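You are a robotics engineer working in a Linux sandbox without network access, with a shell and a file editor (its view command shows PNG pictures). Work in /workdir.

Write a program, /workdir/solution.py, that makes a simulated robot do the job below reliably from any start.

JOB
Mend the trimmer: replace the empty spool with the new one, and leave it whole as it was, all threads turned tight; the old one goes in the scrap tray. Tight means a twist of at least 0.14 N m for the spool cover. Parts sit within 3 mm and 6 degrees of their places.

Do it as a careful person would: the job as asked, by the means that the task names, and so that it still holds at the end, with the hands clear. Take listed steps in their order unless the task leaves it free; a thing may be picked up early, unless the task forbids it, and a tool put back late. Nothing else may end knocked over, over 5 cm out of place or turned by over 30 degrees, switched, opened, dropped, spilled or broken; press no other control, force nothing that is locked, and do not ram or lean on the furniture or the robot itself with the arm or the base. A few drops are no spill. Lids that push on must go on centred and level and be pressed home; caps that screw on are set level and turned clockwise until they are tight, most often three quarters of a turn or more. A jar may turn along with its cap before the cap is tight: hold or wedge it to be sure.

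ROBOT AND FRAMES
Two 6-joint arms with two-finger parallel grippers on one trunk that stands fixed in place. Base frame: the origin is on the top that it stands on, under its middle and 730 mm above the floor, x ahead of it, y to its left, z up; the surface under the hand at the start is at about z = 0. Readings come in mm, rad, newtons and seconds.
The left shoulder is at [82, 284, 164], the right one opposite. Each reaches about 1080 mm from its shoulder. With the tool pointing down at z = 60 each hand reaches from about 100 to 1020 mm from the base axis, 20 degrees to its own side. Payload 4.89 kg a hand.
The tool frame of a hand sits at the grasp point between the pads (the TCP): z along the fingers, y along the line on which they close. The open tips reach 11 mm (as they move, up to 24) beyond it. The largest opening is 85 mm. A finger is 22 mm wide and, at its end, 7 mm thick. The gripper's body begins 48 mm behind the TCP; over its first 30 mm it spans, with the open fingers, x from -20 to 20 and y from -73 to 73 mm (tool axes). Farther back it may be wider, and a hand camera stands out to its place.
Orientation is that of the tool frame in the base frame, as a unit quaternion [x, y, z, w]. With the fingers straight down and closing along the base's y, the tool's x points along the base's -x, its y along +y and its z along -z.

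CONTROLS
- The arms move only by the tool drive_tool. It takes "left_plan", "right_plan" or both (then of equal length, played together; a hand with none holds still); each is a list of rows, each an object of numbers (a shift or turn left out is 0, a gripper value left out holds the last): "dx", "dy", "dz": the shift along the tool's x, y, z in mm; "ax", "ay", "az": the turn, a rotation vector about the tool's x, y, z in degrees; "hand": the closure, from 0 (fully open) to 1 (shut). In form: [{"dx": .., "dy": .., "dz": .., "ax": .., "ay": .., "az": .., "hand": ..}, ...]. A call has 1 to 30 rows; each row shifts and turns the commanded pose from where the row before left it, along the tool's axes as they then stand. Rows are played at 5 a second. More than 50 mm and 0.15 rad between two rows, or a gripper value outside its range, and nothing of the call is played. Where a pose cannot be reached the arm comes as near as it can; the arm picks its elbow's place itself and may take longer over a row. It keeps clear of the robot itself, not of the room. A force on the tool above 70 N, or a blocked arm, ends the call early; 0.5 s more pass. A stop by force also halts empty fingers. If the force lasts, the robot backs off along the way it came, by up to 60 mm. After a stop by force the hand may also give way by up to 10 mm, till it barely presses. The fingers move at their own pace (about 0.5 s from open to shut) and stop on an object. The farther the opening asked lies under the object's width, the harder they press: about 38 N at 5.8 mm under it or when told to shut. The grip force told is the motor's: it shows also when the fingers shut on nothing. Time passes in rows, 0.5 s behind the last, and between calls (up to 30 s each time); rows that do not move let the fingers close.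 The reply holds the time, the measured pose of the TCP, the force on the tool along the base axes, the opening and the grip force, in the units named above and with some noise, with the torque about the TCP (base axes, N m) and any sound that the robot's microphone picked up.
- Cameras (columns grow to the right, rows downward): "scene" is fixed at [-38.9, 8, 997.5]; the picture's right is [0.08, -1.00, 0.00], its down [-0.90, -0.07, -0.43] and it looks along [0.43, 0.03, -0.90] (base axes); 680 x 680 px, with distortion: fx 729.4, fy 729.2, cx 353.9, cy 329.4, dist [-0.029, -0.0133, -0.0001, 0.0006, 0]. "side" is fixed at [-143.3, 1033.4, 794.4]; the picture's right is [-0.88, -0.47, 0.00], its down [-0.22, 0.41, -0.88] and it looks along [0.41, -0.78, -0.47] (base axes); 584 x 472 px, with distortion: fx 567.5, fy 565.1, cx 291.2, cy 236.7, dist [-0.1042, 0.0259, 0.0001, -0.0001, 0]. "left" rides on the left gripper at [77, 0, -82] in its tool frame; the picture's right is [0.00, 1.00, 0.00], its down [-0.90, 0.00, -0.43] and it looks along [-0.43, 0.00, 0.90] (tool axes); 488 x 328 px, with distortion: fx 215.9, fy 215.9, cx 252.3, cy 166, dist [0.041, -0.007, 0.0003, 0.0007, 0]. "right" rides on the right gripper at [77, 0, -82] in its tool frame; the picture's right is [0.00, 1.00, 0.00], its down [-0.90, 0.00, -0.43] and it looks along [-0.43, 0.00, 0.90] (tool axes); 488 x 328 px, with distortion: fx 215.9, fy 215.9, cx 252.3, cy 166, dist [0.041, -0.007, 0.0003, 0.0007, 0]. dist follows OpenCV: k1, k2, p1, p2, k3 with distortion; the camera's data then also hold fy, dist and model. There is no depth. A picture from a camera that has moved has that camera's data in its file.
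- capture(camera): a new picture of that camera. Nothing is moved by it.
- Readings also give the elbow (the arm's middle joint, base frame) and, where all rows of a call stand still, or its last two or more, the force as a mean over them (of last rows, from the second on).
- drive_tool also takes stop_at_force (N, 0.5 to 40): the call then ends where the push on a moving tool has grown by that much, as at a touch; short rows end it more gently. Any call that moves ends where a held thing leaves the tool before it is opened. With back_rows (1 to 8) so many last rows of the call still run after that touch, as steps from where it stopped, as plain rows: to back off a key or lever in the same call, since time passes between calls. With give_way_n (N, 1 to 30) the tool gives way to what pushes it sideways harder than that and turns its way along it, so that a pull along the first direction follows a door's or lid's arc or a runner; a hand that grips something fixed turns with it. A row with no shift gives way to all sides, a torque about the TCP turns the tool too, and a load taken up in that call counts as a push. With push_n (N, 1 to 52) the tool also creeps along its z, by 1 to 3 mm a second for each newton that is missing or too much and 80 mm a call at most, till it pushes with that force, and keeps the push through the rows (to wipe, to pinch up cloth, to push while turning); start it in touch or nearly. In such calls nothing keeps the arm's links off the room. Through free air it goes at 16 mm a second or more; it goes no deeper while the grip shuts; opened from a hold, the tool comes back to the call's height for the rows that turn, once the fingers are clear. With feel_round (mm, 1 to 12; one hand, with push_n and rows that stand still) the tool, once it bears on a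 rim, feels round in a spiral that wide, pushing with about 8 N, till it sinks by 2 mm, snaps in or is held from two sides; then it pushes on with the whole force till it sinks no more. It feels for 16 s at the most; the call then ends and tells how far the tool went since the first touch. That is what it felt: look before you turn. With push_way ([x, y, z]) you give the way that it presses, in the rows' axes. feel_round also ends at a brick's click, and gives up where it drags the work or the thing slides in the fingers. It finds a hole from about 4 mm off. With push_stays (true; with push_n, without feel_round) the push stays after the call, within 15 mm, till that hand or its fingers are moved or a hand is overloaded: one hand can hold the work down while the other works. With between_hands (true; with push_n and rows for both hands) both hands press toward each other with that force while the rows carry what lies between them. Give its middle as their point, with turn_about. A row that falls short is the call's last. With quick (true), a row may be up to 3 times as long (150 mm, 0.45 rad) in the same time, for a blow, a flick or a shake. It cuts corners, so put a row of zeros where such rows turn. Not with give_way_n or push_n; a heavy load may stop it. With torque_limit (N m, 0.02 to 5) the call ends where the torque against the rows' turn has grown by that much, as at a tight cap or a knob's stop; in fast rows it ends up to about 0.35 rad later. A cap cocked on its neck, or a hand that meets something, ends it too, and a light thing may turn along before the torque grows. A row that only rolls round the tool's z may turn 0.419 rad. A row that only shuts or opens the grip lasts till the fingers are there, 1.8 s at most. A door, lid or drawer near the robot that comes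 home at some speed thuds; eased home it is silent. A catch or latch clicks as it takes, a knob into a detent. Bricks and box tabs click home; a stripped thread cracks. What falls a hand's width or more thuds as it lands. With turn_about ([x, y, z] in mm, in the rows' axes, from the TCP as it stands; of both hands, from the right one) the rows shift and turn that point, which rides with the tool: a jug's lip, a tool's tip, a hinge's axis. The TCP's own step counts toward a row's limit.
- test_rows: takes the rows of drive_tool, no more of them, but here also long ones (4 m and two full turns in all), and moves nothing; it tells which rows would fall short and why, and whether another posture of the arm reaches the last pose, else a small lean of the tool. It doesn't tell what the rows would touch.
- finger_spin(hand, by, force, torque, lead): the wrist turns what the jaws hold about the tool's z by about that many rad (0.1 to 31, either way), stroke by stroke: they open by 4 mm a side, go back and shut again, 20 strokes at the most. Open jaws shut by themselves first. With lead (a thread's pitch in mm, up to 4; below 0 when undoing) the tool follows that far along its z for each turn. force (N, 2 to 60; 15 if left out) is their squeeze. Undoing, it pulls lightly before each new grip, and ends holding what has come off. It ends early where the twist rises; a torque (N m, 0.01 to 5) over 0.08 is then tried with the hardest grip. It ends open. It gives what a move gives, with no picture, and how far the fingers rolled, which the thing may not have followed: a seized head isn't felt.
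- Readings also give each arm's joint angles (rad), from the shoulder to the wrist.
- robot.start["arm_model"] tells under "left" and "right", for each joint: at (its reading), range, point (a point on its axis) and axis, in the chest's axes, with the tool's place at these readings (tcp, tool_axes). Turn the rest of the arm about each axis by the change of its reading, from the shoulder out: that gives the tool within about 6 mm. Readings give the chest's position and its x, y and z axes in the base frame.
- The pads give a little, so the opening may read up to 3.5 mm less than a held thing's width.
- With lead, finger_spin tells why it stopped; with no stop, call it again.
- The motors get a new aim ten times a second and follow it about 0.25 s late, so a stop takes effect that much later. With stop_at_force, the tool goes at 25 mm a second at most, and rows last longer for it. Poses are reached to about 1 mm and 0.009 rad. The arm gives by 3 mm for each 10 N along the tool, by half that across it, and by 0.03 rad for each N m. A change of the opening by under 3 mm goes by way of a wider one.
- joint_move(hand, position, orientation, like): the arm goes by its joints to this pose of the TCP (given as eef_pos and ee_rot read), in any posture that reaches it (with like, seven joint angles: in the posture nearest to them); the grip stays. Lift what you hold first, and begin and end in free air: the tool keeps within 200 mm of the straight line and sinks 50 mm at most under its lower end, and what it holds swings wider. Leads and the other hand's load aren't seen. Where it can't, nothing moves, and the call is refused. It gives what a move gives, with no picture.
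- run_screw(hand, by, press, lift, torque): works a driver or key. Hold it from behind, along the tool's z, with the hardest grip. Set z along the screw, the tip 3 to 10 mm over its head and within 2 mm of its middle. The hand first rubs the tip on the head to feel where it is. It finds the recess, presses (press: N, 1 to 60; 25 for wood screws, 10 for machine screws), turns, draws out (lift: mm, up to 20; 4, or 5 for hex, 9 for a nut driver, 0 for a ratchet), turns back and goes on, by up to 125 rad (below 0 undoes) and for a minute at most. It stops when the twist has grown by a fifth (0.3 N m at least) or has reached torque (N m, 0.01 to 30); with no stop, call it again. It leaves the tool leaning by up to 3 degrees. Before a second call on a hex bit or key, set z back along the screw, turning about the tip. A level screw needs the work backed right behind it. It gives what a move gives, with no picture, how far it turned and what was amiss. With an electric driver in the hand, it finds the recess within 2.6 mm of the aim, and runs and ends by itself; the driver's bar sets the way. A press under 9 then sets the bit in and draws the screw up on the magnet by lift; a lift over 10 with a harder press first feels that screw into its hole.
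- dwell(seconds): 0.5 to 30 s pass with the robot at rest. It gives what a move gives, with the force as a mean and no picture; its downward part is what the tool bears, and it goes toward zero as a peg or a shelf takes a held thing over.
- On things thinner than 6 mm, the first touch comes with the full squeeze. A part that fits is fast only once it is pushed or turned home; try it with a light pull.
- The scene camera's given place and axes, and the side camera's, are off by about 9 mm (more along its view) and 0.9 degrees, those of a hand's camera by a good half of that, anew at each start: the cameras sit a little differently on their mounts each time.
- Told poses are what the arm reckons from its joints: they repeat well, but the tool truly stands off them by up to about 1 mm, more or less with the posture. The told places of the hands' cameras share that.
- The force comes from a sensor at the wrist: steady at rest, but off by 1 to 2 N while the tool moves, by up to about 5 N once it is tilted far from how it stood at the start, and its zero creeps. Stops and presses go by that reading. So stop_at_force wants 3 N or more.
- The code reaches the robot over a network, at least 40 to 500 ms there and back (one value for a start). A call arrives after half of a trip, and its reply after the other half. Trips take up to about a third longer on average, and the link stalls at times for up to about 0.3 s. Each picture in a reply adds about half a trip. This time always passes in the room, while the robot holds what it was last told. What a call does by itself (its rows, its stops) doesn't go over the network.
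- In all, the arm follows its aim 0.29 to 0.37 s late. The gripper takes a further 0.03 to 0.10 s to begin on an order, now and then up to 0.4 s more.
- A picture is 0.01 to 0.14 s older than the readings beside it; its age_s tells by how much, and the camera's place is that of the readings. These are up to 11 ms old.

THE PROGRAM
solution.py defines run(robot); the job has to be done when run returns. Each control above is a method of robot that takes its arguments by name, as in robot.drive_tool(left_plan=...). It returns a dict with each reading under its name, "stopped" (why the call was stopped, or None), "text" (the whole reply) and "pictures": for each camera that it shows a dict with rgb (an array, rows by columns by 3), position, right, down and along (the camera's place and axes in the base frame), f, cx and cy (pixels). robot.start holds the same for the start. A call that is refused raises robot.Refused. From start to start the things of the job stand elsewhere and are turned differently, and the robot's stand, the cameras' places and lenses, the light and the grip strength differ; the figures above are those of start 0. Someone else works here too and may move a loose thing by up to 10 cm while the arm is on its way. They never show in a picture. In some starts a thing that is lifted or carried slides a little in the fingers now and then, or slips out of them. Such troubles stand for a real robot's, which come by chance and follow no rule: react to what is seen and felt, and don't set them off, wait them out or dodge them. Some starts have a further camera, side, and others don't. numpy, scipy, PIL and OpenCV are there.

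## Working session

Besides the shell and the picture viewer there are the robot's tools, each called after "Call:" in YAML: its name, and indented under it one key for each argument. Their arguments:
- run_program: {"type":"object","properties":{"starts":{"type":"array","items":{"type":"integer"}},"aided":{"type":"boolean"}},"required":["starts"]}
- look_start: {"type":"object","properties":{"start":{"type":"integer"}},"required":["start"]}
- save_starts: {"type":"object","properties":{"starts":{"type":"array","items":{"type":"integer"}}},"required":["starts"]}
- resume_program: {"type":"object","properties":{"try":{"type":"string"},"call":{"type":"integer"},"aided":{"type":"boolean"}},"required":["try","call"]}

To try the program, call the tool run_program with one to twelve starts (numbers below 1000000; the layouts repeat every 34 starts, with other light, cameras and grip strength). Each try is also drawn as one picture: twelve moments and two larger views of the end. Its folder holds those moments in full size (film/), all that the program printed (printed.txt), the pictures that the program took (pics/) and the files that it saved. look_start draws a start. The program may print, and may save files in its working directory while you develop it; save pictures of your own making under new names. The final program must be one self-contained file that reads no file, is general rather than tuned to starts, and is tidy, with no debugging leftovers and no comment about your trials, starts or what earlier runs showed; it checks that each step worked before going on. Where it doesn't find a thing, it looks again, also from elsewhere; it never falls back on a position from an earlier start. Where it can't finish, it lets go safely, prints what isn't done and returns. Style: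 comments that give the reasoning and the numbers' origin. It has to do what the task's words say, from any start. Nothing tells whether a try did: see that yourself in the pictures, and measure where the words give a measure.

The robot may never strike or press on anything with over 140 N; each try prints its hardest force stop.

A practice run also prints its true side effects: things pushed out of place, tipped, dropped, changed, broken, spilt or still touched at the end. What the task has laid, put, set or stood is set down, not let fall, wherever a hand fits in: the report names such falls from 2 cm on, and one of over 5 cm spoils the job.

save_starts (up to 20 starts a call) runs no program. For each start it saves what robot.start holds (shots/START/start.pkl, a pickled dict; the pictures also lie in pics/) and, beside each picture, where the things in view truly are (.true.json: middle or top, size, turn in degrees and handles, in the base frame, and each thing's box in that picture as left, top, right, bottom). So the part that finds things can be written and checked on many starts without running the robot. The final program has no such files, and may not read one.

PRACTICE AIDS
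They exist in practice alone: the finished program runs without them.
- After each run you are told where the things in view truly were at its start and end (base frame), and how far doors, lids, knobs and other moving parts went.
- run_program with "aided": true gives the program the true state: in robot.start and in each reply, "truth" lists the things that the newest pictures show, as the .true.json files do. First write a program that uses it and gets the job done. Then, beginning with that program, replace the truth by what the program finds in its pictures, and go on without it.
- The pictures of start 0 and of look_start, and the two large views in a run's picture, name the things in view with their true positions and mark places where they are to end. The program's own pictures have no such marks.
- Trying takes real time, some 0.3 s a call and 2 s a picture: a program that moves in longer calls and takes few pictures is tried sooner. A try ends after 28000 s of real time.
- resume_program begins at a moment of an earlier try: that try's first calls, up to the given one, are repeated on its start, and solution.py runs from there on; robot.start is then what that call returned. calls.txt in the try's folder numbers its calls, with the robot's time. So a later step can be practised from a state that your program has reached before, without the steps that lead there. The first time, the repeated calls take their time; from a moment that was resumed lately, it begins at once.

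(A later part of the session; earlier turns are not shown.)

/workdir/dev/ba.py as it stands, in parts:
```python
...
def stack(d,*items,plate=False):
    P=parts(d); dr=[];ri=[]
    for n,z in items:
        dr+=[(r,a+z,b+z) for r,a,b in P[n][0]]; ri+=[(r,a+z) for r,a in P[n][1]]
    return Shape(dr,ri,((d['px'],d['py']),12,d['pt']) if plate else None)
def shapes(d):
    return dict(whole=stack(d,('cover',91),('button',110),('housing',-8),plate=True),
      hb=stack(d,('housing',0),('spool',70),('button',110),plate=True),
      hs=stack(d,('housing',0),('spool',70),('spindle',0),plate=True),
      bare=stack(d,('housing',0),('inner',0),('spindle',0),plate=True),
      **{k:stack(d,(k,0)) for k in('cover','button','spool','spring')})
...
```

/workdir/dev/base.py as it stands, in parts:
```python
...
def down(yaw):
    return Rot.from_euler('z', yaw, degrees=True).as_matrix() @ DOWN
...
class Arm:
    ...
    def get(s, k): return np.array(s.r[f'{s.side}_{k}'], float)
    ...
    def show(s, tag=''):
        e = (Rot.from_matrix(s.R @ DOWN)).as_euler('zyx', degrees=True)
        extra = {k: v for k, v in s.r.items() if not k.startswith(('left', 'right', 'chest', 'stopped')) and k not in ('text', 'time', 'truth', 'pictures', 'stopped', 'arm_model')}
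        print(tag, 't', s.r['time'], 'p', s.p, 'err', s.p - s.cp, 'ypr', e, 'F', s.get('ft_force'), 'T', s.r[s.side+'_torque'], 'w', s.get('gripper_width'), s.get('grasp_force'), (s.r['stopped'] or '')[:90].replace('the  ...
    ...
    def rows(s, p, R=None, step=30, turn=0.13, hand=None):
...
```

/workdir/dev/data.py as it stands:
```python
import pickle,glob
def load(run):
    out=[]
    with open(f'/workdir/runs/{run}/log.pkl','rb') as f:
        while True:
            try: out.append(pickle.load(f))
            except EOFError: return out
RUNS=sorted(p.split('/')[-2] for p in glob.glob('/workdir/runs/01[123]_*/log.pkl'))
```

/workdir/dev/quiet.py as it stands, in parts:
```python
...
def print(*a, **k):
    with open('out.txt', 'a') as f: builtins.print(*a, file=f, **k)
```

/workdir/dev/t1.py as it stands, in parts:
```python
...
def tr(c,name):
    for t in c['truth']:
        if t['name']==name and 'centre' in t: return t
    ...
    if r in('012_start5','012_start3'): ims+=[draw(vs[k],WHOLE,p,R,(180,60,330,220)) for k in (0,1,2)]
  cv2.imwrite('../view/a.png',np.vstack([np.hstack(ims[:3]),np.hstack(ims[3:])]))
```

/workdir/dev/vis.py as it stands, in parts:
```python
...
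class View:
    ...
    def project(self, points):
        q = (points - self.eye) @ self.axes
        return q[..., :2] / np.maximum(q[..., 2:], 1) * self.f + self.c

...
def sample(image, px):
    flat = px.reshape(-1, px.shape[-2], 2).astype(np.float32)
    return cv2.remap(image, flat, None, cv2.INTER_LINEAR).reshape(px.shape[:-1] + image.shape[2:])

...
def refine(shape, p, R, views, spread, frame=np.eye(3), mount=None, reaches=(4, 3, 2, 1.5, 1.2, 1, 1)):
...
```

View /workdir/view/a.png

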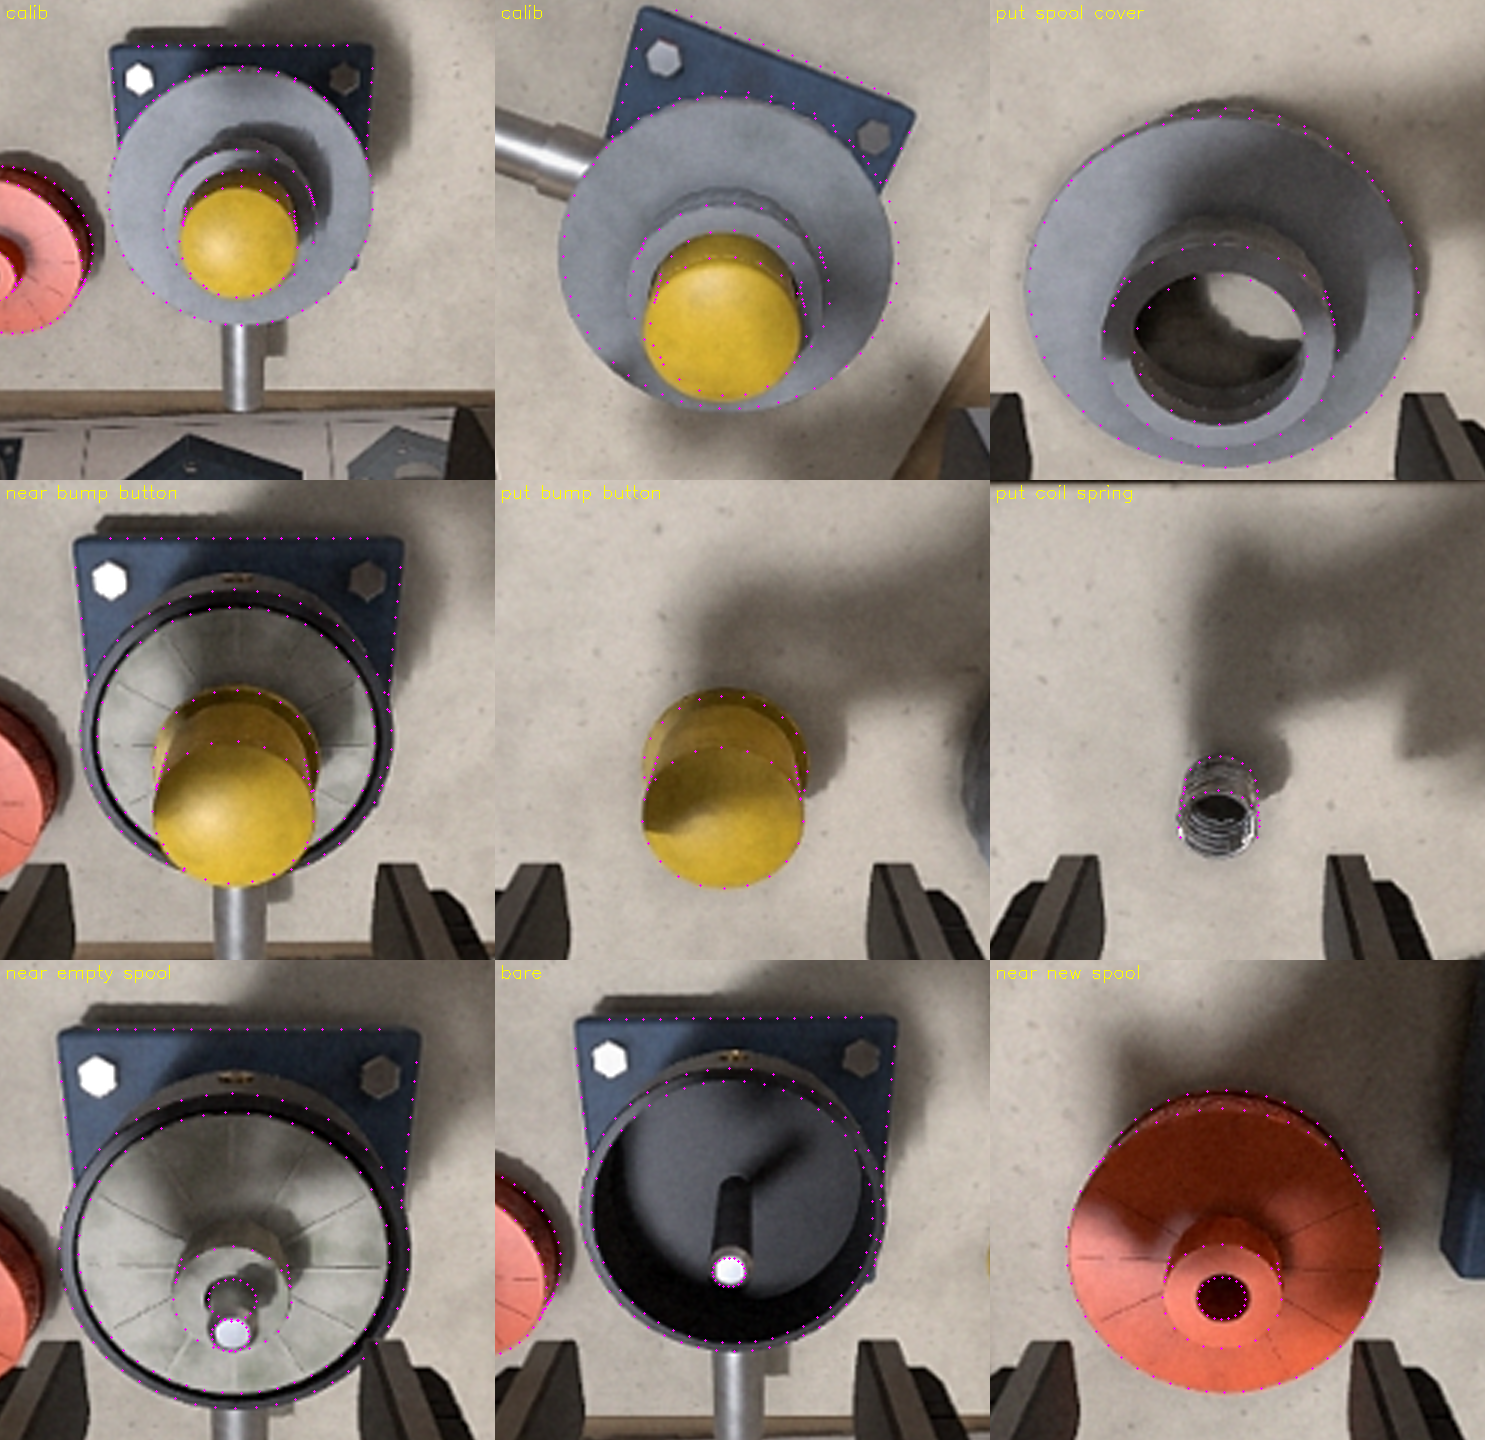

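```bash
cd /workdir/dev; cat > t3.py <<'E'
from ba import *
d,M=pickle.load(open('ba.pkl','rb')); S=shapes(d)
np.set_printoptions(precision=2,suppress=True,linewidth=200)
A=[]
for r in RUNS:
    row=[];age=[]
    for t,c,rd in load(r):
        if t!='calib': continue
        pic=c['pictures']['left']; v=View(pic,M[r]); h=tr(c,'trimmer head'); hp=np.r_[h['centre'][0]-35,h['centre'][1],0]
        p,R,_,f=refine(S['whole'],hp,np.eye(3),[v],[5,5,5,0,0,.03],reaches=(3,2,1.5,1,1))
        Rt=Rot.from_quat(rd['left_ee_rot']).as_matrix()
        row+=[np.r_[p-hp,np.degrees(R[1,0]),np.median(abs(f[0][4])),Rt.T@(pic['position']-rd['left_eef_pos'])]]; age.append(pic['age_s'])
    A.append(row)
    print(r,np.array(row)[:,2],np.array(age))
A=np.array(A); print(A.mean(0)); print(A.std(0))
E
python t3.py
```

```text
011_start1 [ 0.51  0.63  0.46 -0.16] [0.04 0.04 0.03 0.02]
011_start4 [ 0.4   0.79  0.31 -0.39] [0.04 0.03 0.04 0.04]
011_start8 [0.49 0.87 0.67 0.43] [0.09 0.1  0.08 0.09]
012_start10 [ 0.21  0.55  0.87 -0.3 ] [0.02 0.02 0.03 0.04]
012_start11 [0.15 0.51 0.17 0.05] [0.07 0.07 0.07 0.07]
012_start2 [-0.02 -0.09 -0.19 -0.03] [0.05 0.04 0.02 0.05]
012_start3 [ 0.71  0.65  1.15 -0.02] [0.05 0.04 0.03 0.03]
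012_start5 [-0.33 -0.12 -0.22 -0.37] [0.14 0.14 0.11 0.11]
012_start6 [ 0.28  0.2   0.13 -0.34] [0.04 0.05 0.04 0.03]
012_start7 [ 0.15 -0.43 -0.21 -0.14] [0.02 0.02 0.04 0.02]
012_start9 [-0.08 -0.16 -0.14 -0.38] [0.1  0.1  0.11 0.09]
013_start12 [ 0.73  0.59 -0.39  0.21] [0.05 0.05 0.04 0.04]
013_start13 [ 0.29  0.39 -0.06  0.21] [0.12 0.12 0.11 0.1 ]
013_start14 [-0.51 -0.05 -0.27 -0.54] [0.1  0.11 0.12 0.1 ]
013_start15 [ 0.12  0.07 -0.16  0.05] [0.12 0.11 0.1  0.12]
013_start16 [ 0.44  0.12 -0.03 -0.41] [0.03 0.05 0.03 0.05]
013_start17 [0.21 0.35 0.16 0.36] [0.03 0.02 0.02 0.04]
013_start18 [-0.05 -0.21  0.14 -0.54] [0.04 0.04 0.02 0.04]
013_start19 [ 0.21  0.65 -0.11 -0.01] [0.12 0.13 0.12 0.13]
013_start20 [0.55 0.77 0.16 0.62] [0.04 0.04 0.04 0.03]
013_start21 [ 0.08  0.5   0.09 -0.06] [0.04 0.02 0.04 0.03]
013_start22 [ 0.03  0.64  0.68 -0.62] [0.09 0.09 0.1  0.1 ]
013_start23 [0.15 1.03 0.48 0.79] [0.03 0.03 0.02 0.04]
[[ -0.    -0.03   0.2    0.25   0.34  76.89   0.15 -80.88]
 [ -0.31   0.36   0.36   0.18   0.34  76.87  -0.15 -81.  ]
 [ -0.13   0.13   0.16   0.3    0.29  76.59   0.19 -80.96]
 [  0.08   0.26  -0.07   0.19   0.32  76.66   0.01 -80.94]]
[[0.2  0.13 0.29 0.18 0.07 0.75 0.3  1.76]
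 [0.62 0.86 0.39 0.2  0.06 0.91 0.43 1.74]
 [0.23 0.12 0.39 0.24 0.05 0.85 0.35 1.74]
 [0.74 0.72 0.37 0.52 0.07 0.9  0.48 1.76]]
```

```bash
cd /workdir/dev
cat > t4.py <<'E'
from ba import *
d,M=pickle.load(open('ba.pkl','rb')); S=shapes(d)
np.set_printoptions(precision=2,suppress=True,linewidth=220)
def ring(r,z,n=24):
    a=np.linspace(0,2*np.pi,n,endpoint=False); return np.c_[r*np.cos(a),r*np.sin(a),z+0*a]
SP={'spool cover':ring(42,11),'bump button':ring(12,35),'new spool':ring(32,27),'empty spool':ring(32,27),'coil spring':np.vstack([ring(8,20),ring(8,10)]),'scrap tray':ring(35,4)}
A={k:[] for k in SP}; 
for r in RUNS:
    W=[];rows={k:[] for k in SP}; 
    L=[(t,c) for t,c,_ in load(r) if 'left' in c['pictures'] and t.startswith(('survey','far','near','put','wide','tray'))]
    for t,c in L:
        v=View(c['pictures']['left'],M[r]); 
        b=v.light>np.percentile(v.light,75); W.append(np.r_[np.median(v.tint[b],0),np.median(v.light[b])])
        if t=='survey':
            w=W[0][:2]; 
            tb=sample(v.tint,v.project(np.c_[np.full(20,190),np.linspace(-50,250,20),np.zeros(20)])[None])[0]
        for k in SP:
            q=tr(c,k)
            if q and q['tilt']==0 and (t.endswith(k) or (k=='scrap tray' and t=='survey')):
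                px=v.project(SP[k]+np.r_[q['centre'][:2],q['foot_top_z'][0]]); 
                rows[k].append(np.c_[sample(v.tint,px[None])[0]-w,sample(v.light,px[None])[0]-W[0][2]])
    W=np.array(W)
    print(r[4:].ljust(8),W[0],W.std(0),'tb',np.median(tb,0)-w,*[k.split()[0][:2]+k.split()[1][:2]+str(np.median(np.vstack(rows[k]),0)) for k in SP if rows[k]])
    for k in SP: A[k]+=rows[k]
for k in SP: print(k); print(np.percentile(np.vstack(A[k]),[2,10,50,90,98],axis=0).T)
E
python t4.py
```

```text
start1   [ 0.12 -0.18  4.6 ] [0.01 0.02 0.07] tb [ 0.13 -0.15] spco[-0.06  0.1  -0.3 ] bubu[ 0.14 -0.88 -0.32] nesp[ 0.79 -0.48 -0.45] emsp[-0.05  0.04 -0.28] cosp[-0.04  0.09 -0.41] sctr[-0.43 -0.17 -0.99]
start4   [ 0.05 -0.12  4.74] [0.02 0.02 0.07] tb [ 0.1  -0.15] spco[-0.03  0.05 -0.45] bubu[ 0.16 -0.91 -0.31] nesp[ 0.74 -0.26 -0.48] emsp[-0.03 -0.   -0.23] cosp[-0.04  0.06 -0.37] sctr[-0.33 -0.04 -0.82]
start8   [ 0.03 -0.1   4.86] [0.02 0.02 0.13] tb [ 0.11 -0.14] spco[-0.03  0.06 -0.45] bubu[ 0.15 -0.89 -0.39] nesp[ 0.75 -0.29 -0.58] emsp[-0.04  0.03 -0.35] cosp[-0.04  0.08 -0.5 ] sctr[-0.36 -0.23 -1.13]
start10  [ 0.11 -0.19  4.98] [0.   0.01 0.1 ] tb [ 0.13 -0.16] spco[-0.06  0.09 -0.3 ] bubu[ 0.16 -0.94 -0.37] nesp[ 0.79 -0.44 -0.54] emsp[-0.02  0.   -0.36] cosp[-0.04  0.08 -0.54] sctr[-0.38 -0.18 -1.02]
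start11  [ 0.05 -0.16  4.78] [0.   0.01 0.1 ] tb [ 0.15 -0.18] spco[-0.06  0.11 -0.33] bubu[ 0.15 -0.91 -0.39] nesp[ 0.81 -0.48 -0.57] emsp[-0.04  0.03 -0.32] cosp[-0.04  0.09 -0.53] sctr[-0.42 -0.17 -1.06]
start2   [ 0.01 -0.06  5.08] [0.02 0.01 0.08] tb [ 0.16 -0.18] spco[-0.06  0.1  -0.26] bubu[ 0.14 -0.92 -0.29] nesp[ 0.75 -0.36 -0.4 ] emsp[-0.04  0.02 -0.19] cosp[-0.    0.03 -0.55] sctr[-0.33 -0.08 -0.78]
start3   [ 0.04 -0.15  4.83] [0.   0.   0.09] tb [ 0.15 -0.19] spco[-0.06  0.11 -0.26] bubu[ 0.15 -0.94 -0.34] nesp[ 0.8  -0.45 -0.5 ] emsp[-0.03  0.01 -0.32] cosp[-0.03  0.07 -0.48] sctr[-0.39 -0.17 -1.06]
start5   [ 0.02 -0.06  5.08] [0.02 0.04 0.11] tb [ 0.17 -0.18] spco[-0.07  0.12 -0.23] bubu[ 0.13 -0.87 -0.25] nesp[ 0.78 -0.4  -0.43] emsp[-0.04  0.02 -0.23] cosp[-0.03  0.07 -0.46] sctr[-0.34 -0.26 -1.2 ]
start6   [ 0.05 -0.15  4.99] [0.   0.   0.11] tb [ 0.17 -0.19] spco[-0.06  0.1  -0.31] bubu[ 0.16 -0.92 -0.29] nesp[ 0.8  -0.45 -0.48] emsp[-0.02  0.   -0.27] cosp[-0.03  0.08 -0.45] sctr[-0.41 -0.17 -0.96]
start7   [ 0.   -0.09  4.87] [0.01 0.02 0.11] tb [ 0.13 -0.17] spco[-0.07  0.12 -0.17] bubu[ 0.13 -0.91 -0.23] nesp[ 0.66 -0.19 -0.18] emsp[-0.05  0.03 -0.16] cosp[-0.03  0.06 -0.4 ] sctr[-0.32 -0.12 -1.04]
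start9   [ 0.   -0.04  5.13] [0.   0.   0.06] tb [ 0.14 -0.17] spco[-0.06  0.1  -0.28] bubu[ 0.13 -0.91 -0.29] nesp[ 0.6  -0.11 -0.2 ] emsp[-0.04  0.02 -0.15] cosp[-0.01  0.05 -0.52] sctr[-0.34 -0.08 -0.79]
start12  [ 0.05 -0.06  5.31] [0.   0.   0.08] tb [ 0.14 -0.18] spco[-0.07  0.11 -0.32] bubu[ 0.14 -0.93 -0.37] nesp[ 0.6  -0.15 -0.32] emsp[-0.03  0.01 -0.25] cosp[-0.01  0.04 -0.76] sctr[-0.27 -0.06 -0.76]
start13  [-0.25  0.08  5.07] [0.01 0.01 0.1 ] tb [ 0.14 -0.18] spco[-0.06  0.1  -0.33] bubu[ 0.14 -0.9  -0.37] nesp[ 0.66 -0.17 -0.37] emsp[-0.05  0.02 -0.22] cosp[-0.02  0.04 -0.54] sctr[-0.34 -0.07 -0.75]
start14  [ 0.12 -0.18  4.84] [0.01 0.01 0.07] tb [ 0.15 -0.17] spco[-0.06  0.11 -0.28] bubu[ 0.14 -0.89 -0.28] nesp[ 0.79 -0.42 -0.41] emsp[-0.04  0.03 -0.23] cosp[-0.05  0.09 -0.45] sctr[-0.43 -0.13 -1.03]
start15  [-0.02 -0.06  5.17] [0.01 0.01 0.08] tb [ 0.15 -0.19] spco[-0.01  0.05 -0.59] bubu[ 0.14 -0.9  -0.37] nesp[ 0.62 -0.2  -0.13] emsp[-0.04  0.02 -0.21] cosp[-0.01  0.04 -0.58] sctr[-0.29 -0.08 -0.83]
start16  [ 0.09 -0.19  4.73] [0.   0.01 0.11] tb [ 0.16 -0.17] spco[-0.06  0.11 -0.34] bubu[ 0.15 -0.91 -0.39] nesp[ 0.8  -0.44 -0.62] emsp[-0.03  0.02 -0.38] cosp[-0.04  0.08 -0.58] sctr[-0.4  -0.14 -1.15]
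start17  [ 0.15 -0.23  4.84] [0.01 0.01 0.07] tb [ 0.15 -0.18] spco[-0.06  0.1  -0.35] bubu[ 0.14 -0.87 -0.34] nesp[ 0.8  -0.43 -0.55] emsp[-0.05  0.03 -0.34] cosp[-0.05  0.1  -0.38] sctr[-0.43 -0.14 -0.99]
start18  [-0.07 -0.02  5.12] [0.01 0.01 0.14] tb [ 0.13 -0.18] spco[-0.02  0.08 -0.53] bubu[ 0.14 -0.93 -0.36] nesp[ 0.57 -0.14 -0.12] emsp[-0.04  0.01 -0.18] cosp[-0.01  0.04 -0.65] sctr[-0.22 -0.08 -1.11]
start19  [ 0.11 -0.23  4.95] [0.   0.01 0.08] tb [ 0.16 -0.17] spco[-0.05  0.1  -0.31] bubu[ 0.14 -0.91 -0.33] nesp[ 0.8  -0.43 -0.45] emsp[-0.03  0.02 -0.31] cosp[-0.03  0.09 -0.43] sctr[-0.42 -0.16 -0.99]
start20  [ 0.14 -0.23  4.74] [0.03 0.03 0.11] tb [ 0.07 -0.1 ] spco[-0.06  0.1  -0.53] bubu[ 0.13 -0.87 -0.42] nesp[ 0.75 -0.41 -0.52] emsp[-0.06  0.05 -0.47] cosp[-0.08  0.14 -0.41] sctr[-0.41 -0.17 -1.13]
start21  [ 0.07 -0.14  4.97] [0.03 0.04 0.07] tb [ 0.1  -0.13] spco[-0.04  0.07 -0.42] bubu[ 0.15 -0.89 -0.36] nesp[ 0.73 -0.23 -0.49] emsp[-0.04  0.02 -0.32] cosp[-0.05  0.09 -0.47] sctr[-0.35 -0.1  -0.97]
start22  [ 0.1  -0.13  4.9 ] [0.03 0.05 0.12] tb [ 0.11 -0.15] spco[-0.04  0.07 -0.46] bubu[ 0.14 -0.86 -0.45] nesp[ 0.65 -0.22 -0.18] emsp[-0.03 -0.   -0.48] cosp[-0.06  0.09 -0.48] sctr[-0.41 -0.21 -1.04]
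start23  [ 0.06 -0.15  5.18] [0.   0.   0.07] tb [ 0.16 -0.19] spco[-0.06  0.1  -0.32] bubu[ 0.15 -0.92 -0.4 ] nesp[ 0.8  -0.46 -0.57] emsp[-0.03  0.01 -0.29] cosp[-0.03  0.07 -0.55] sctr[-0.39 -0.17 -0.98]
spool cover
[[-0.09 -0.08 -0.06 -0.02  0.  ]
 [ 0.02  0.06  0.1   0.13  0.15]
 [-0.77 -0.62 -0.36 -0.18 -0.11]]
bump button
[[ 0.08  0.11  0.14  0.17  0.2 ]
 [-1.05 -1.   -0.9  -0.67 -0.47]
 [-0.78 -0.55 -0.34 -0.19 -0.1 ]]
new spool
[[ 0.29  0.42  0.75  0.82  0.85]
 [-0.59 -0.52 -0.32  0.02  0.1 ]
 [-1.05 -0.71 -0.43 -0.06  0.14]]
empty spool
[[-0.07 -0.06 -0.04 -0.    0.03]
 [-0.07 -0.03  0.02  0.05  0.07]
 [-0.86 -0.6  -0.31 -0.08  0.02]]
coil spring
[[-0.11 -0.08 -0.03  0.02  0.08]
 [-0.01  0.02  0.07  0.13  0.17]
 [-1.23 -0.91 -0.5  -0.19  0.01]]
scrap tray
[[-0.46 -0.44 -0.38 -0.27 -0.21]
 [-0.26 -0.21 -0.15 -0.04  0.02]
 [-1.37 -1.2  -1.01 -0.75 -0.64]]
```

```bash
cd /workdir/dev; cat > s3.py <<'E'
from t1 import *
import sys
tag=sys.argv[1]; ims=[]
for r in sys.argv[2:]:
    r=[x for x in RUNS if x.endswith('start'+r)][0]
    t,c,_=[l for l in load(r) if l[0]==tag][0]
    im=c['pictures']['left']['rgb'].astype(np.float32)
    im=np.clip(im*220/np.percentile(im,97),0,255).astype(np.uint8)[:,:,::-1].copy()
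    cv2.putText(im,r,(5,18),0,0.6,(0,255,255),1); ims.append(im)
while len(ims)%3: ims.append(ims[0]*0)
cv2.imwrite('../view/a.png',np.vstack([np.hstack(ims[i:i+3]) for i in range(0,len(ims),3)]))
E
python s3.py survey 20 21 22 5 4 15 18 13 1
```

```text
(no output)
```

View /workdir/view/a.png

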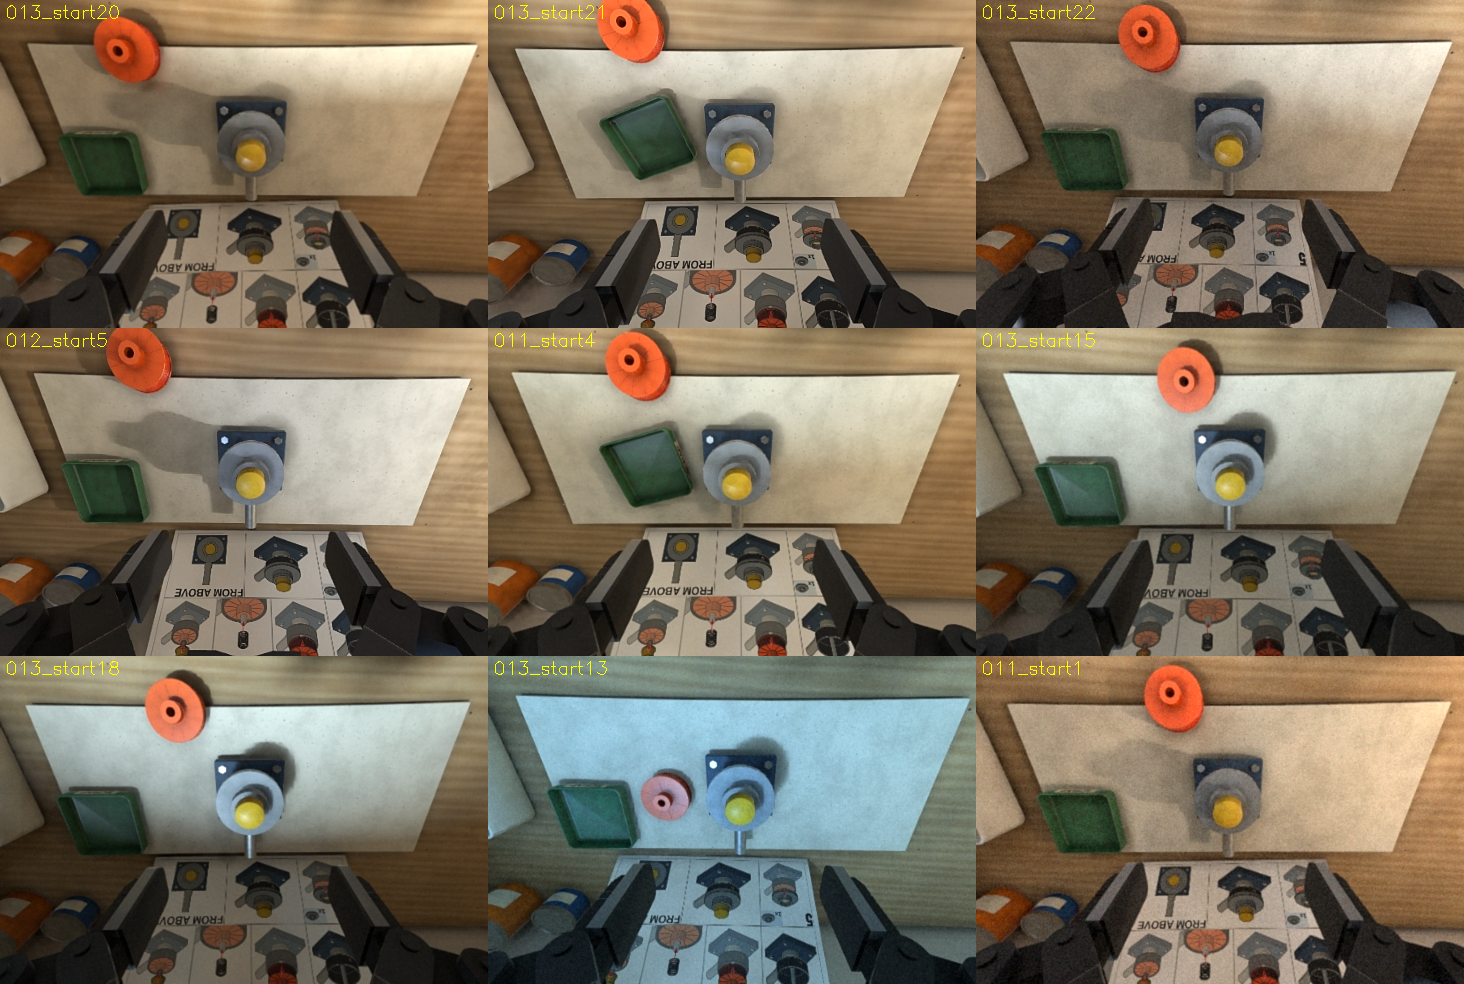

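```bash
mkdir -p /workdir/src; cd /workdir/src; cat > a_vision.py <<'E'
"""Mend the trimmer: take its head apart, change the spool, put it together and tighten the cover.

The left hand does all the work and its camera does all the looking. Every part is a solid of
revolution of known size, so it is found by laying its outline over the edges in the pictures.
The camera sits differently on its mount each time; that is measured on the head first.
Lengths are in mm, angles in rad unless degrees are named, and poses are in the base frame.
"""
from dataclasses import dataclass

import cv2
import numpy as np
from scipy.spatial.transform import Rotation

# ---------------------------------------------------------------------------------- geometry

AHEAD, LEFT, UP = np.eye(3)


def rot(vector):
    """Rotation matrix of a rotation vector."""
    return Rotation.from_rotvec(vector).as_matrix()


def ring(radius, z, count, phase=0.0):
    """Points spread evenly on a level circle about the z axis."""
    a = np.linspace(0, 2 * np.pi, count, endpoint=False) + phase
    return np.c_[radius * np.cos(a), radius * np.sin(a), np.full(count, z)]


class Pose:
    """Place p and axes R. A thing's own frame is at the middle of its foot, z up its axis."""

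    def __init__(self, p, R=np.eye(3)):
        self.p, self.R = np.array(p, float), R

    def __matmul__(self, other):
        return Pose(self.carry(other.p), self.R @ other.R)

    def inverse(self):
        return Pose(-self.R.T @ self.p, self.R.T)

    def carry(self, points):
        return points @ self.R.T + self.p

    def shifted(self, shift):
        return Pose(self.p + shift, self.R)

    @property
    def axis(self):
        return self.R[:, 2]

    @property
    def tilt(self):
        return np.arccos(np.clip(self.axis[2], -1, 1))


class Shape:
    """The edges that a camera sees of a stack of cylinders, with or without a box under it.

    drums are the cylinders (radius, from z, to z), rims the circles that show as edges
    (radius, z), box is (half length, half width, height).
    """

    def __init__(self, drums=(), rims=(), box=None):
        self.drums, self.rims = drums, rims
        self.height = max([top for _, _, top in drums] or [box[2]])
        self.radius = max([r for r, _, _ in drums] + [np.hypot(*box[:2]) if box else 0])
        edges = []
        for k, (r, z) in enumerate(rims):
            points = ring(r, z, int(np.clip(1.2 * r, 20, 48)), 0.3 * k)
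            edges += [(point, np.cross(UP, point) / r, np.zeros(3)) for point in points]
        for k in range(4 if box else 0):
            # Of a box only the silhouette is sure to show: near sides at the foot, far ones on top.
            out, along, _ = rot(UP * k * np.pi / 2).T
            for s in np.linspace(-0.85, 0.85, 14) * box[1 - k % 2]:
                foot = out * box[k % 2] + along * s
                edges += [(foot, along, out), (foot + UP * box[2], along, -out)]
        self.points, tangents, self.facing = np.float32(edges).transpose(1, 0, 2)
        self.limbs = np.float32([(r, z, side) for r, foot, top in drums for side in (-1, 1)
                                 for z in np.arange(foot + 2.5, top - 2, 4)]).reshape(-1, 3)
        self.tangents = np.float32([*tangents, *[UP] * len(self.limbs)])
        self.hull = np.vstack([self.points] + [ring(r, z, 16) for r, *ends in drums for z in ends])

    def hides(self, points, eye):
        """Whether a cylinder lies on the line from each point to the eye (own frame)."""
        x, y, z = np.moveaxis(points, -1, 0)
        dx, dy, dz = np.moveaxis(eye - points, -1, 0)
        dz = np.where(np.abs(dz) < 1e-3, 1e-3, dz)
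        nearest = -(x * dx + y * dy) / (dx ** 2 + dy ** 2 + 1e-6)
        hidden = np.zeros(x.shape, bool)
        for r, foot, top in self.drums:
            # The cylinder is shrunk by 0.3 mm, so that it does not hide its own rims.
            a, b = (foot + 0.3 - z) / dz, (top - 0.3 - z) / dz
            first, last = np.maximum(np.minimum(a, b), 0), np.minimum(np.maximum(a, b), 1)
            t = np.clip(nearest, first, last)
            hidden |= (first < last) & (np.hypot(x + t * dx, y + t * dy) < r - 0.3)
        return hidden

    def edges(self, eyes):
        """Edge points for each eye (own frame), and which of them show."""
        eye = np.float32(eyes)[:, None]
        r, z, side = self.limbs.T
        off_axis = np.hypot(eye[..., 0], eye[..., 1]) + 1e-3
        a = np.arctan2(eye[..., 1], eye[..., 0]) + side * np.arccos(np.minimum(r / off_axis, 1))
        limbs = np.stack(np.broadcast_arrays(r * np.cos(a), r * np.sin(a), z), -1)
        points = np.hstack([np.broadcast_to(self.points, (len(eye), *self.points.shape)), limbs])
        shown = np.hstack([((eye - self.points) * self.facing).sum(-1) >= 0,
                           off_axis > r + 0.2 * np.abs(eye[..., 2] - z)])
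        return points, shown & ~self.hides(points, eye)


# --------------------------------------------------------------------------------- the things

BOARD = 12.0  # the top of the work board; the table is at z = 0


@dataclass(eq=False)
class Thing:
    """What is known of a thing beforehand. All sizes were measured in calibrated pictures."""
    name: str
    shape: Shape
    tint: tuple = None    # least and most log(red/green), log(blue/green), against the board's
    core: tuple = (0, 0)  # a circle (radius, z) inside its material, where the tint is read
    seat: float = 0       # height of its foot over the head's foot, when in place
    width: float = 0      # diameter where it is gripped
    grip: float = 0       # height of the TCP over its foot then: the tips stay 3 mm off a flange


SPOOL = Shape([(42.5, 0, 27), (14.7, 27, 45.7)], [(42.4, 2), (42.5, 27), (14.7, 45.7), (5.9, 45.7)])
OLD_SPOOL = Thing('empty spool', SPOOL, ((-.12, -.10), (.05, .12)), (32, 20), 58, 29.4, 54)
NEW_SPOOL = Thing('new spool', SPOOL, ((.30, -.70), (1.1, .15)), (32, 20), 58, 29.4, 54)
SPRING = Thing('spring', Shape([(9.9, 0, 21)], [(9.9, 0.3), (9.9, 20.7)]),
               ((-.14, -.08), (.10, .20)), (8, 11), 104, 20, 27)
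BUTTON = Thing('button', Shape([(23.4, 0, 3), (19.9, 3, 31), (10, 31, 36)], [(23.4, 2.9), (19.9, 30.8)]),
               ((.00, -1.2), (.30, -.45)), (12, 22), 98, 40, 33)
COVER = Thing('cover', Shape([(51.5, 0, 10.7), (27.8, 10.7, 31.8)],
                             [(51.5, 0), (51.5, 10.7), (27.8, 31.8), (20.5, 31.8)]),
              ((-.14, .00), (.03, .20)), (42, 8), 79, 55.6, 33.5)
TRAY = Thing('scrap tray', Shape(box=(60, 60, 30)), ((-.60, -.40), (-.15, .10)), (35, 8))
SPINDLE_TOP = 120  # over the head's foot


def head_with(parts):
    """The head on its plate, with these parts in place."""
    drums, rims = [(47.3, 54, 82)], [(47.3, 86)]
    if BUTTON not in parts:
        rims.append((4.3, SPINDLE_TOP))
    if not parts:
        rims.append((43.9, 86))
    for part in parts:
        drums += [(r, part.seat + foot, part.seat + top) for r, foot, top in part.shape.drums]
        rims += [(r, part.seat + z) for r, z in part.shape.rims]
    return Thing('head', Shape(drums, rims, box=(53, 59, 23)))


# ----------------------------------------------------------------------------------- pictures

def sample(image, px):
    """The image's values at the pixel places px (..., n, 2); zero outside it."""
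    rows = np.float32(px).reshape(-1, px.shape[-2], 2)
    return cv2.remap(image, rows, None, cv2.INTER_LINEAR).reshape(px.shape[:-1] + image.shape[2:])


class View:
    """A picture freed of distortion. Its values are logarithms, so that shade does not matter."""

    def __init__(self, picture, mount):
        self.f, self.centre = picture['f'], np.array([picture['cx'], picture['cy']])
        self.told = Pose(picture['position'], Rotation.from_matrix(
            np.c_[picture['right'], picture['down'], picture['along']]).as_matrix())
        self.remount(mount)
        rgb = np.float32(picture['rgb'])
        lens, ideal = (np.array([[self.f, 0, self.centre[0]], [0, fy, self.centre[1]], [0, 0, 1]])
                       for fy in (picture.get('fy', self.f), self.f))
        rows, columns = rgb.shape[:2]
        x, y = cv2.initUndistortRectifyMap(lens, np.float64(picture.get('dist', np.zeros(5))), None,
                                           ideal, (columns, rows), cv2.CV_32FC1)
        rgb = np.maximum(cv2.remap(rgb, x, y, cv2.INTER_CUBIC, borderMode=cv2.BORDER_REPLICATE), 0)
        self.open = np.float32((x > 3) & (x < columns - 4) & (y > 3) & (y < rows - 4))
        # Ten counts are added before the logarithm to keep the grain of dark places down.
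        colour = np.log(cv2.GaussianBlur(rgb, (0, 0), 1.4) + 10)
        self.light = np.log(cv2.GaussianBlur(rgb.mean(2), (0, 0), 0.7) + 10)
        self.tint = colour[..., [0, 2]] - colour[..., [1]]
        layers = np.dstack([self.light, 1.5 * self.tint])
        self.gx, self.gy = cv2.Sobel(layers, -1, 1, 0) / 8, cv2.Sobel(layers, -1, 0, 1) / 8
        self.slope = np.sqrt((self.gx ** 2 + self.gy ** 2).sum(2))
        self.faint = 2.5 * (np.percentile(self.slope, 30) + 0.002)  # an edge just out of the grain
        # Edge directions with their angle doubled: either sign of an edge counts alike, and
        # edges of all directions, as in clutter, add up to nothing.
        self.ways = np.dstack([(self.gx ** 2 - self.gy ** 2).sum(2), 2 * (self.gx * self.gy).sum(2)])
        self.ways /= np.float32(self.slope ** 2 + self.faint ** 2)[..., None]

    def remount(self, mount):
        """Correct the camera's told pose by a shift and a rotation vector in its own axes."""
        self.camera = self.told @ Pose(mount[:3], rot(mount[3:]))

    def project(self, points):
        q = self.camera.inverse().carry(points)
        return q[..., :2] / np.maximum(q[..., 2:], 1) * self.f + self.centre

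    def on_level(self, px, z):
        """Where the rays through the pixels px meet the level z."""
        rays = np.c_[(px - self.centre) / self.f, np.ones(len(px))] @ self.camera.R.T
        return self.camera.p + rays * (z - self.camera.p[2]) / np.minimum(rays[:, 2:], -0.05)

    def blank(self, points):
        """Leave out of account the part of the picture that a convex body covers."""
        hull = cv2.convexHull(np.int32(np.clip(self.project(points), -2000, 2000)))
        cv2.fillConvexPoly(self.open, hull, 0)
        cv2.polylines(self.open, [hull], True, 0, 5)

    def outlines(self, shape, places, R):
        """For a shape with the axes R at each place: edge points, their pixels and normals, and which show."""
        points, shown = shape.edges((self.camera.p - places) @ R)
        turn = np.float32(R.T @ self.camera.R)
        q = points @ turn + np.float32(self.camera.inverse().carry(places))[:, None]
        xy = q[..., :2] / np.maximum(q[..., 2:], 1)
        along = shape.tangents @ turn
        along = along[:, :2] - xy * along[:, 2:]
        length = np.linalg.norm(along, axis=-1) + 1e-6
        normals = along[..., ::-1] * np.float32([1, -1]) / length[..., None]
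        return points, xy * self.f + self.centre, normals, shown & (q[..., 2] > 10) & (length > 0.25)

    def outline(self, shape, pose):
        """The edge points in the open, their pixels and normals, and their share of all that show."""
        points, px, normals, shown = (a[0] for a in self.outlines(shape, pose.p[None], pose.R))
        keep = shown & (sample(self.open, px) > 0.99)
        return points[keep], px[keep], normals[keep], keep.sum() / max(shown.sum(), 1)

    def edge_offsets(self, px, normals, reach):
        """How far along each normal the likeliest edge lies, and how well it can be trusted (0 to 1)."""
        s = np.arange(-2 * reach - 1, 2 * reach + 1.01, 0.5)
        sideways = np.array([-1.5, 0, 1.5])[:, None, None] * normals[:, ::-1] * [1, -1]
        at = (px + sideways)[:, :, None] + s[:, None] * normals[:, None]
        gx, gy = sample(self.gx, at).mean(0), sample(self.gy, at).mean(0)
        across = gx * normals[:, None, :1] + gy * normals[:, None, 1:]
        power = np.sqrt(np.maximum((2 * across ** 2 - gx ** 2 - gy ** 2).sum(-1), 0))
        a, b, c = power[:, :-2], power[:, 1:-1], power[:, 2:]
        k = np.argmax(((b > a) & (b >= c)) * np.sqrt(b) * np.exp(-0.5 * (s[1:-1] / reach) ** 2), 1)
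        a, b, c = (x[np.arange(len(k)), k] for x in (a, b, c))
        peak = (b > a) & (b >= c)
        vertex = 0.25 * (c - a) / np.maximum(2 * b - a - c, 1e-9)
        return s[k + 1] + peak * vertex, peak * b ** 2 / (b ** 2 + self.faint ** 2)

    def has_tint(self, thing, tint):
        return ((tint >= thing.tint[0]) & (tint <= thing.tint[1])).all(-1)

    def support(self, thing, pose):
        """How well the picture bears out a thing at a pose: the share of its outline with an edge on it."""
        _, px, normals, share = self.outline(thing.shape, pose)
        if share < 0.3:
            return 0
        if thing.tint:
            core = self.project(pose.carry(ring(*thing.core, 24)))
            core = core[sample(self.open, core) > 0.99]
            if not len(core) or not self.has_tint(thing, np.median(sample(self.tint, core), 0)):
                return 0
        offsets, trust = self.edge_offsets(px, normals, 1.5)
        return np.mean(trust * np.exp(-0.5 * (offsets / 0.8) ** 2)) * min(1, share / 0.6)


# ------------------------------------------------------------------------------------ fitting

MOUNT_SPREAD = (4, 4, 10, 0.012, 0.012, 0.012)  # about 5 mm and half a degree, more along the view


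def fit(shape, guess, views, spread, mount=None, reaches=(4, 3, 2, 1.5, 1, 1)):
    """The pose near a guess at which a shape's outline lies best on the edges of all views.

    spread tells how far off the guess may be: three shifts and three turns in the guess's own
    axes, 0 for what is fixed. Edges are sought within a reach (pixels) that shrinks from round
    to round. Given a mount (six numbers), that is fitted too and changed in place.
    """
    spread = np.r_[spread, np.zeros(6) if mount is None else MOUNT_SPREAD]
    free = np.flatnonzero(spread)
    x = np.r_[np.zeros(6), np.zeros(6) if mount is None else mount]
    middle = Pose(UP * shape.height / 2)

    def adopt(x):
        if mount is not None:
            mount[:] = x[6:]
            for view in views:
                view.remount(mount)
        return guess @ middle @ Pose(x[:3], rot(x[3:6])) @ middle.inverse()

    for reach in reaches:
        pose = adopt(x)
        seen = [(view, *view.outline(shape, pose)[:3]) for view in views]
        seen = [entry for entry in seen if len(entry[1])]
        if not seen:
            break
        miss, trust = np.hstack([view.edge_offsets(px, normals, reach) for view, _, px, normals in seen])
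        slopes = []
        for nudge in 0.01 * np.diag(spread)[free]:
            pose = adopt(x + nudge)
            slopes.append(np.hstack([((view.project(pose.carry(points)) - px) * normals).sum(1) / 0.01
                                     for view, points, px, normals in seen]))
        slopes, step = np.array(slopes), np.zeros(len(free))
        for _ in range(4):  # least squares, weighted anew so that stray edges drop out
            weighted = slopes * trust / (1 + (2 * (miss - step @ slopes) / reach) ** 2) ** 2
            step = np.linalg.solve(weighted @ slopes.T + np.eye(len(free)), weighted @ miss - x[free] / spread[free])
        x[free] += step * spread[free]
    return adopt(x)


def candidates(thing, view, attitudes, level, count=8):
    """The likeliest poses of a thing that rests on a level in one of some attitudes (own axes).

    Its outline is drawn once for each tile of 16 pixels and slid over that tile in steps of 2.
    """
    rows, columns = view.open.shape
    wanted = view.open * (view.has_tint(thing, view.tint) if thing.tint else 1)
    tiles = np.mgrid[8:columns:16, 8:rows:16].reshape(2, -1).T
    tiles = tiles[sample(cv2.blur(np.float32(wanted), (41, 41)), tiles) > 0.05]
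    if not len(tiles):
        return []
    shifts = np.mgrid[-8:8:2, -8:8:2].reshape(2, -1).T
    ways = cv2.GaussianBlur(view.ways * view.open[..., None], (0, 0), 1.3)
    ways = np.pad(ways[..., 0] + 1j * ways[..., 1], 16).astype(np.complex64)
    found = []
    for R in attitudes:
        middle = R[:, 2] * thing.shape.height / 2
        z = level - (thing.shape.hull @ R[2]).min() + middle[2]
        _, px, normals, shown = view.outlines(thing.shape, view.on_level(tiles, z) - middle, R)
        px = np.clip(np.rint(px), -8, [columns + 7, rows + 7]).astype(int) + 16
        cells = (px @ [1, columns + 32])[..., None] + shifts @ [1, columns + 32]
        weights = shown * (normals[..., 0] - 1j * normals[..., 1]) ** 2
        scores = (weights[:, None] @ ways.take(cells))[:, 0].real / (shown.sum(1, keepdims=True) + 5)
        places = view.on_level(tiles + shifts[scores.argmax(1)], z) - middle
        scores = scores.max(1)
        found += [(scores[k], Pose(places[k], R)) for k in np.argsort(-scores)[:count]]
    chosen = []
    for _, pose in sorted(found, key=lambda entry: -entry[0]):
        # At most three attitudes for one place, so that other places get their turn.
        if len(chosen) < count and sum(np.linalg.norm(pose.p - other.p) < 30 for other in chosen) < 3:
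            chosen.append(pose)
    return chosen


def leaning(*degrees):
    """Attitudes of an axis that leans by these angles, to all sides, about 17 degrees apart."""
    return [rot(hinge * tilt) for tilt in np.radians(degrees)
            for hinge in ring(1, 0, int(np.ceil(21 * np.sin(tilt) + 1e-3)))]


def turned(span):
    """Upright attitudes turned by up to span degrees, 10 degrees apart."""
    return [rot(UP * yaw) for yaw in np.radians(np.arange(0, span, 10))]
E
cd ../dev; cat > lib.py <<'E'
import sys,pickle,time
sys.path.insert(0,'/workdir/src')
from a_vision import *
from data import *
np.set_printoptions(precision=2,suppress=True,linewidth=220)
D,M=pickle.load(open('/workdir/dev/ba.pkl','rb'))
NAMES={'spool cover':COVER,'bump button':BUTTON,'coil spring':SPRING,'new spool':NEW_SPOOL,'empty spool':OLD_SPOOL,'scrap tray':TRAY}
HALF={'spool cover':16,'bump button':19,'coil spring':11,'new spool':23,'empty spool':23,'scrap tray':15}
def tr(c,name):
    for t in c['truth']:
        if t['name']==name and 'centre' in t: return t
def tip(w): return 11+np.sqrt(57.5**2-(37-(85-w)/2)**2)-44
def fingers(w):
    t=tip(w); out=[]
    for s in(-1,1):
        out.append(np.array([(x*hx,s*y,z) for x in(-1,1) for hx,y,z in((11,w/2,t),(11,w/2+7,t),(11,w/2,t-38),(14,w/2+18,t-30))]))
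        out.append(np.array([(x*hx,s*y,z) for x in(-1,1) for hx,y,z in((14,w/2+2,t-38),(14,w/2+18,t-30),(20,w/2+30,-48),(20,10,-60))]))
    out.append(np.array([(x*20,y*60,z) for x in(-1,1) for y in(-1,1) for z in(-48,-70)]))
    return out
def tool(rd): return Pose(rd['left_eef_pos'],Rotation.from_quat(rd['left_ee_rot']).as_matrix())
def white(c):
    v=View(c['pictures']['left'],np.zeros(6)); return np.median(v.tint[v.light>np.percentile(v.light,75)],0)
def mk(c,rd,mount,w,mask=True):
    v=View(c['pictures']['left'],mount); v.tint=v.tint-w; v.rgb=c['pictures']['left']['rgb']; v.pic=c['pictures']['left']
    if mask:
        for b in fingers(rd['left_gripper_width']): v.blank(tool(rd).carry(b))
    return v
def draw(v,items=(),s=3,mask=False):
    p=v.pic; K=np.array([[p['f'],0,p['cx']],[0,p['f'],p['cy']],[0,0,1]])
    im=cv2.undistort(np.float32(p['rgb']),K,np.array(p['dist'],float))
    im=(np.clip(im/np.percentile(im,98),0,1)**.75*255).astype(np.uint8)[:,:,::-1]
    im=cv2.resize(im,None,fx=s,fy=s,interpolation=cv2.INTER_CUBIC)
    if mask:
        m=cv2.resize(v.open,None,fx=s,fy=s,interpolation=cv2.INTER_NEAREST)
        cv2.drawContours(im,cv2.findContours(np.uint8(m<.5),cv2.RETR_LIST,cv2.CHAIN_APPROX_SIMPLE)[0],-1,(0,255,0),1)
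    for sh,pose in items:
        for q in v.outline(sh,pose)[1]: cv2.circle(im,tuple(int(round(c)) for c in (q+.5)*s-.5),1 if s>=2 else 0,(255,0,255),-1)
    return im
def sheet(ims,n=3):
    ims=list(ims)
    while len(ims)%n: ims.append(ims[0]*0)
    cv2.imwrite('/workdir/view/a.png',np.vstack([np.hstack(ims[i:i+n]) for i in range(0,len(ims),n)]))
E
cat > t5.py <<'E'
from lib import *
r='013_start12'; L=[l for l in load(r) if 'left' in l[1]['pictures']]; w=white(L[0][1])
sheet([draw(mk(L[i][1],L[i][2],M[r],w),s=1.5,mask=True) for i in (0,23,42,48,56,63)],2)
E
python t5.py
```

```text
(no output)
```

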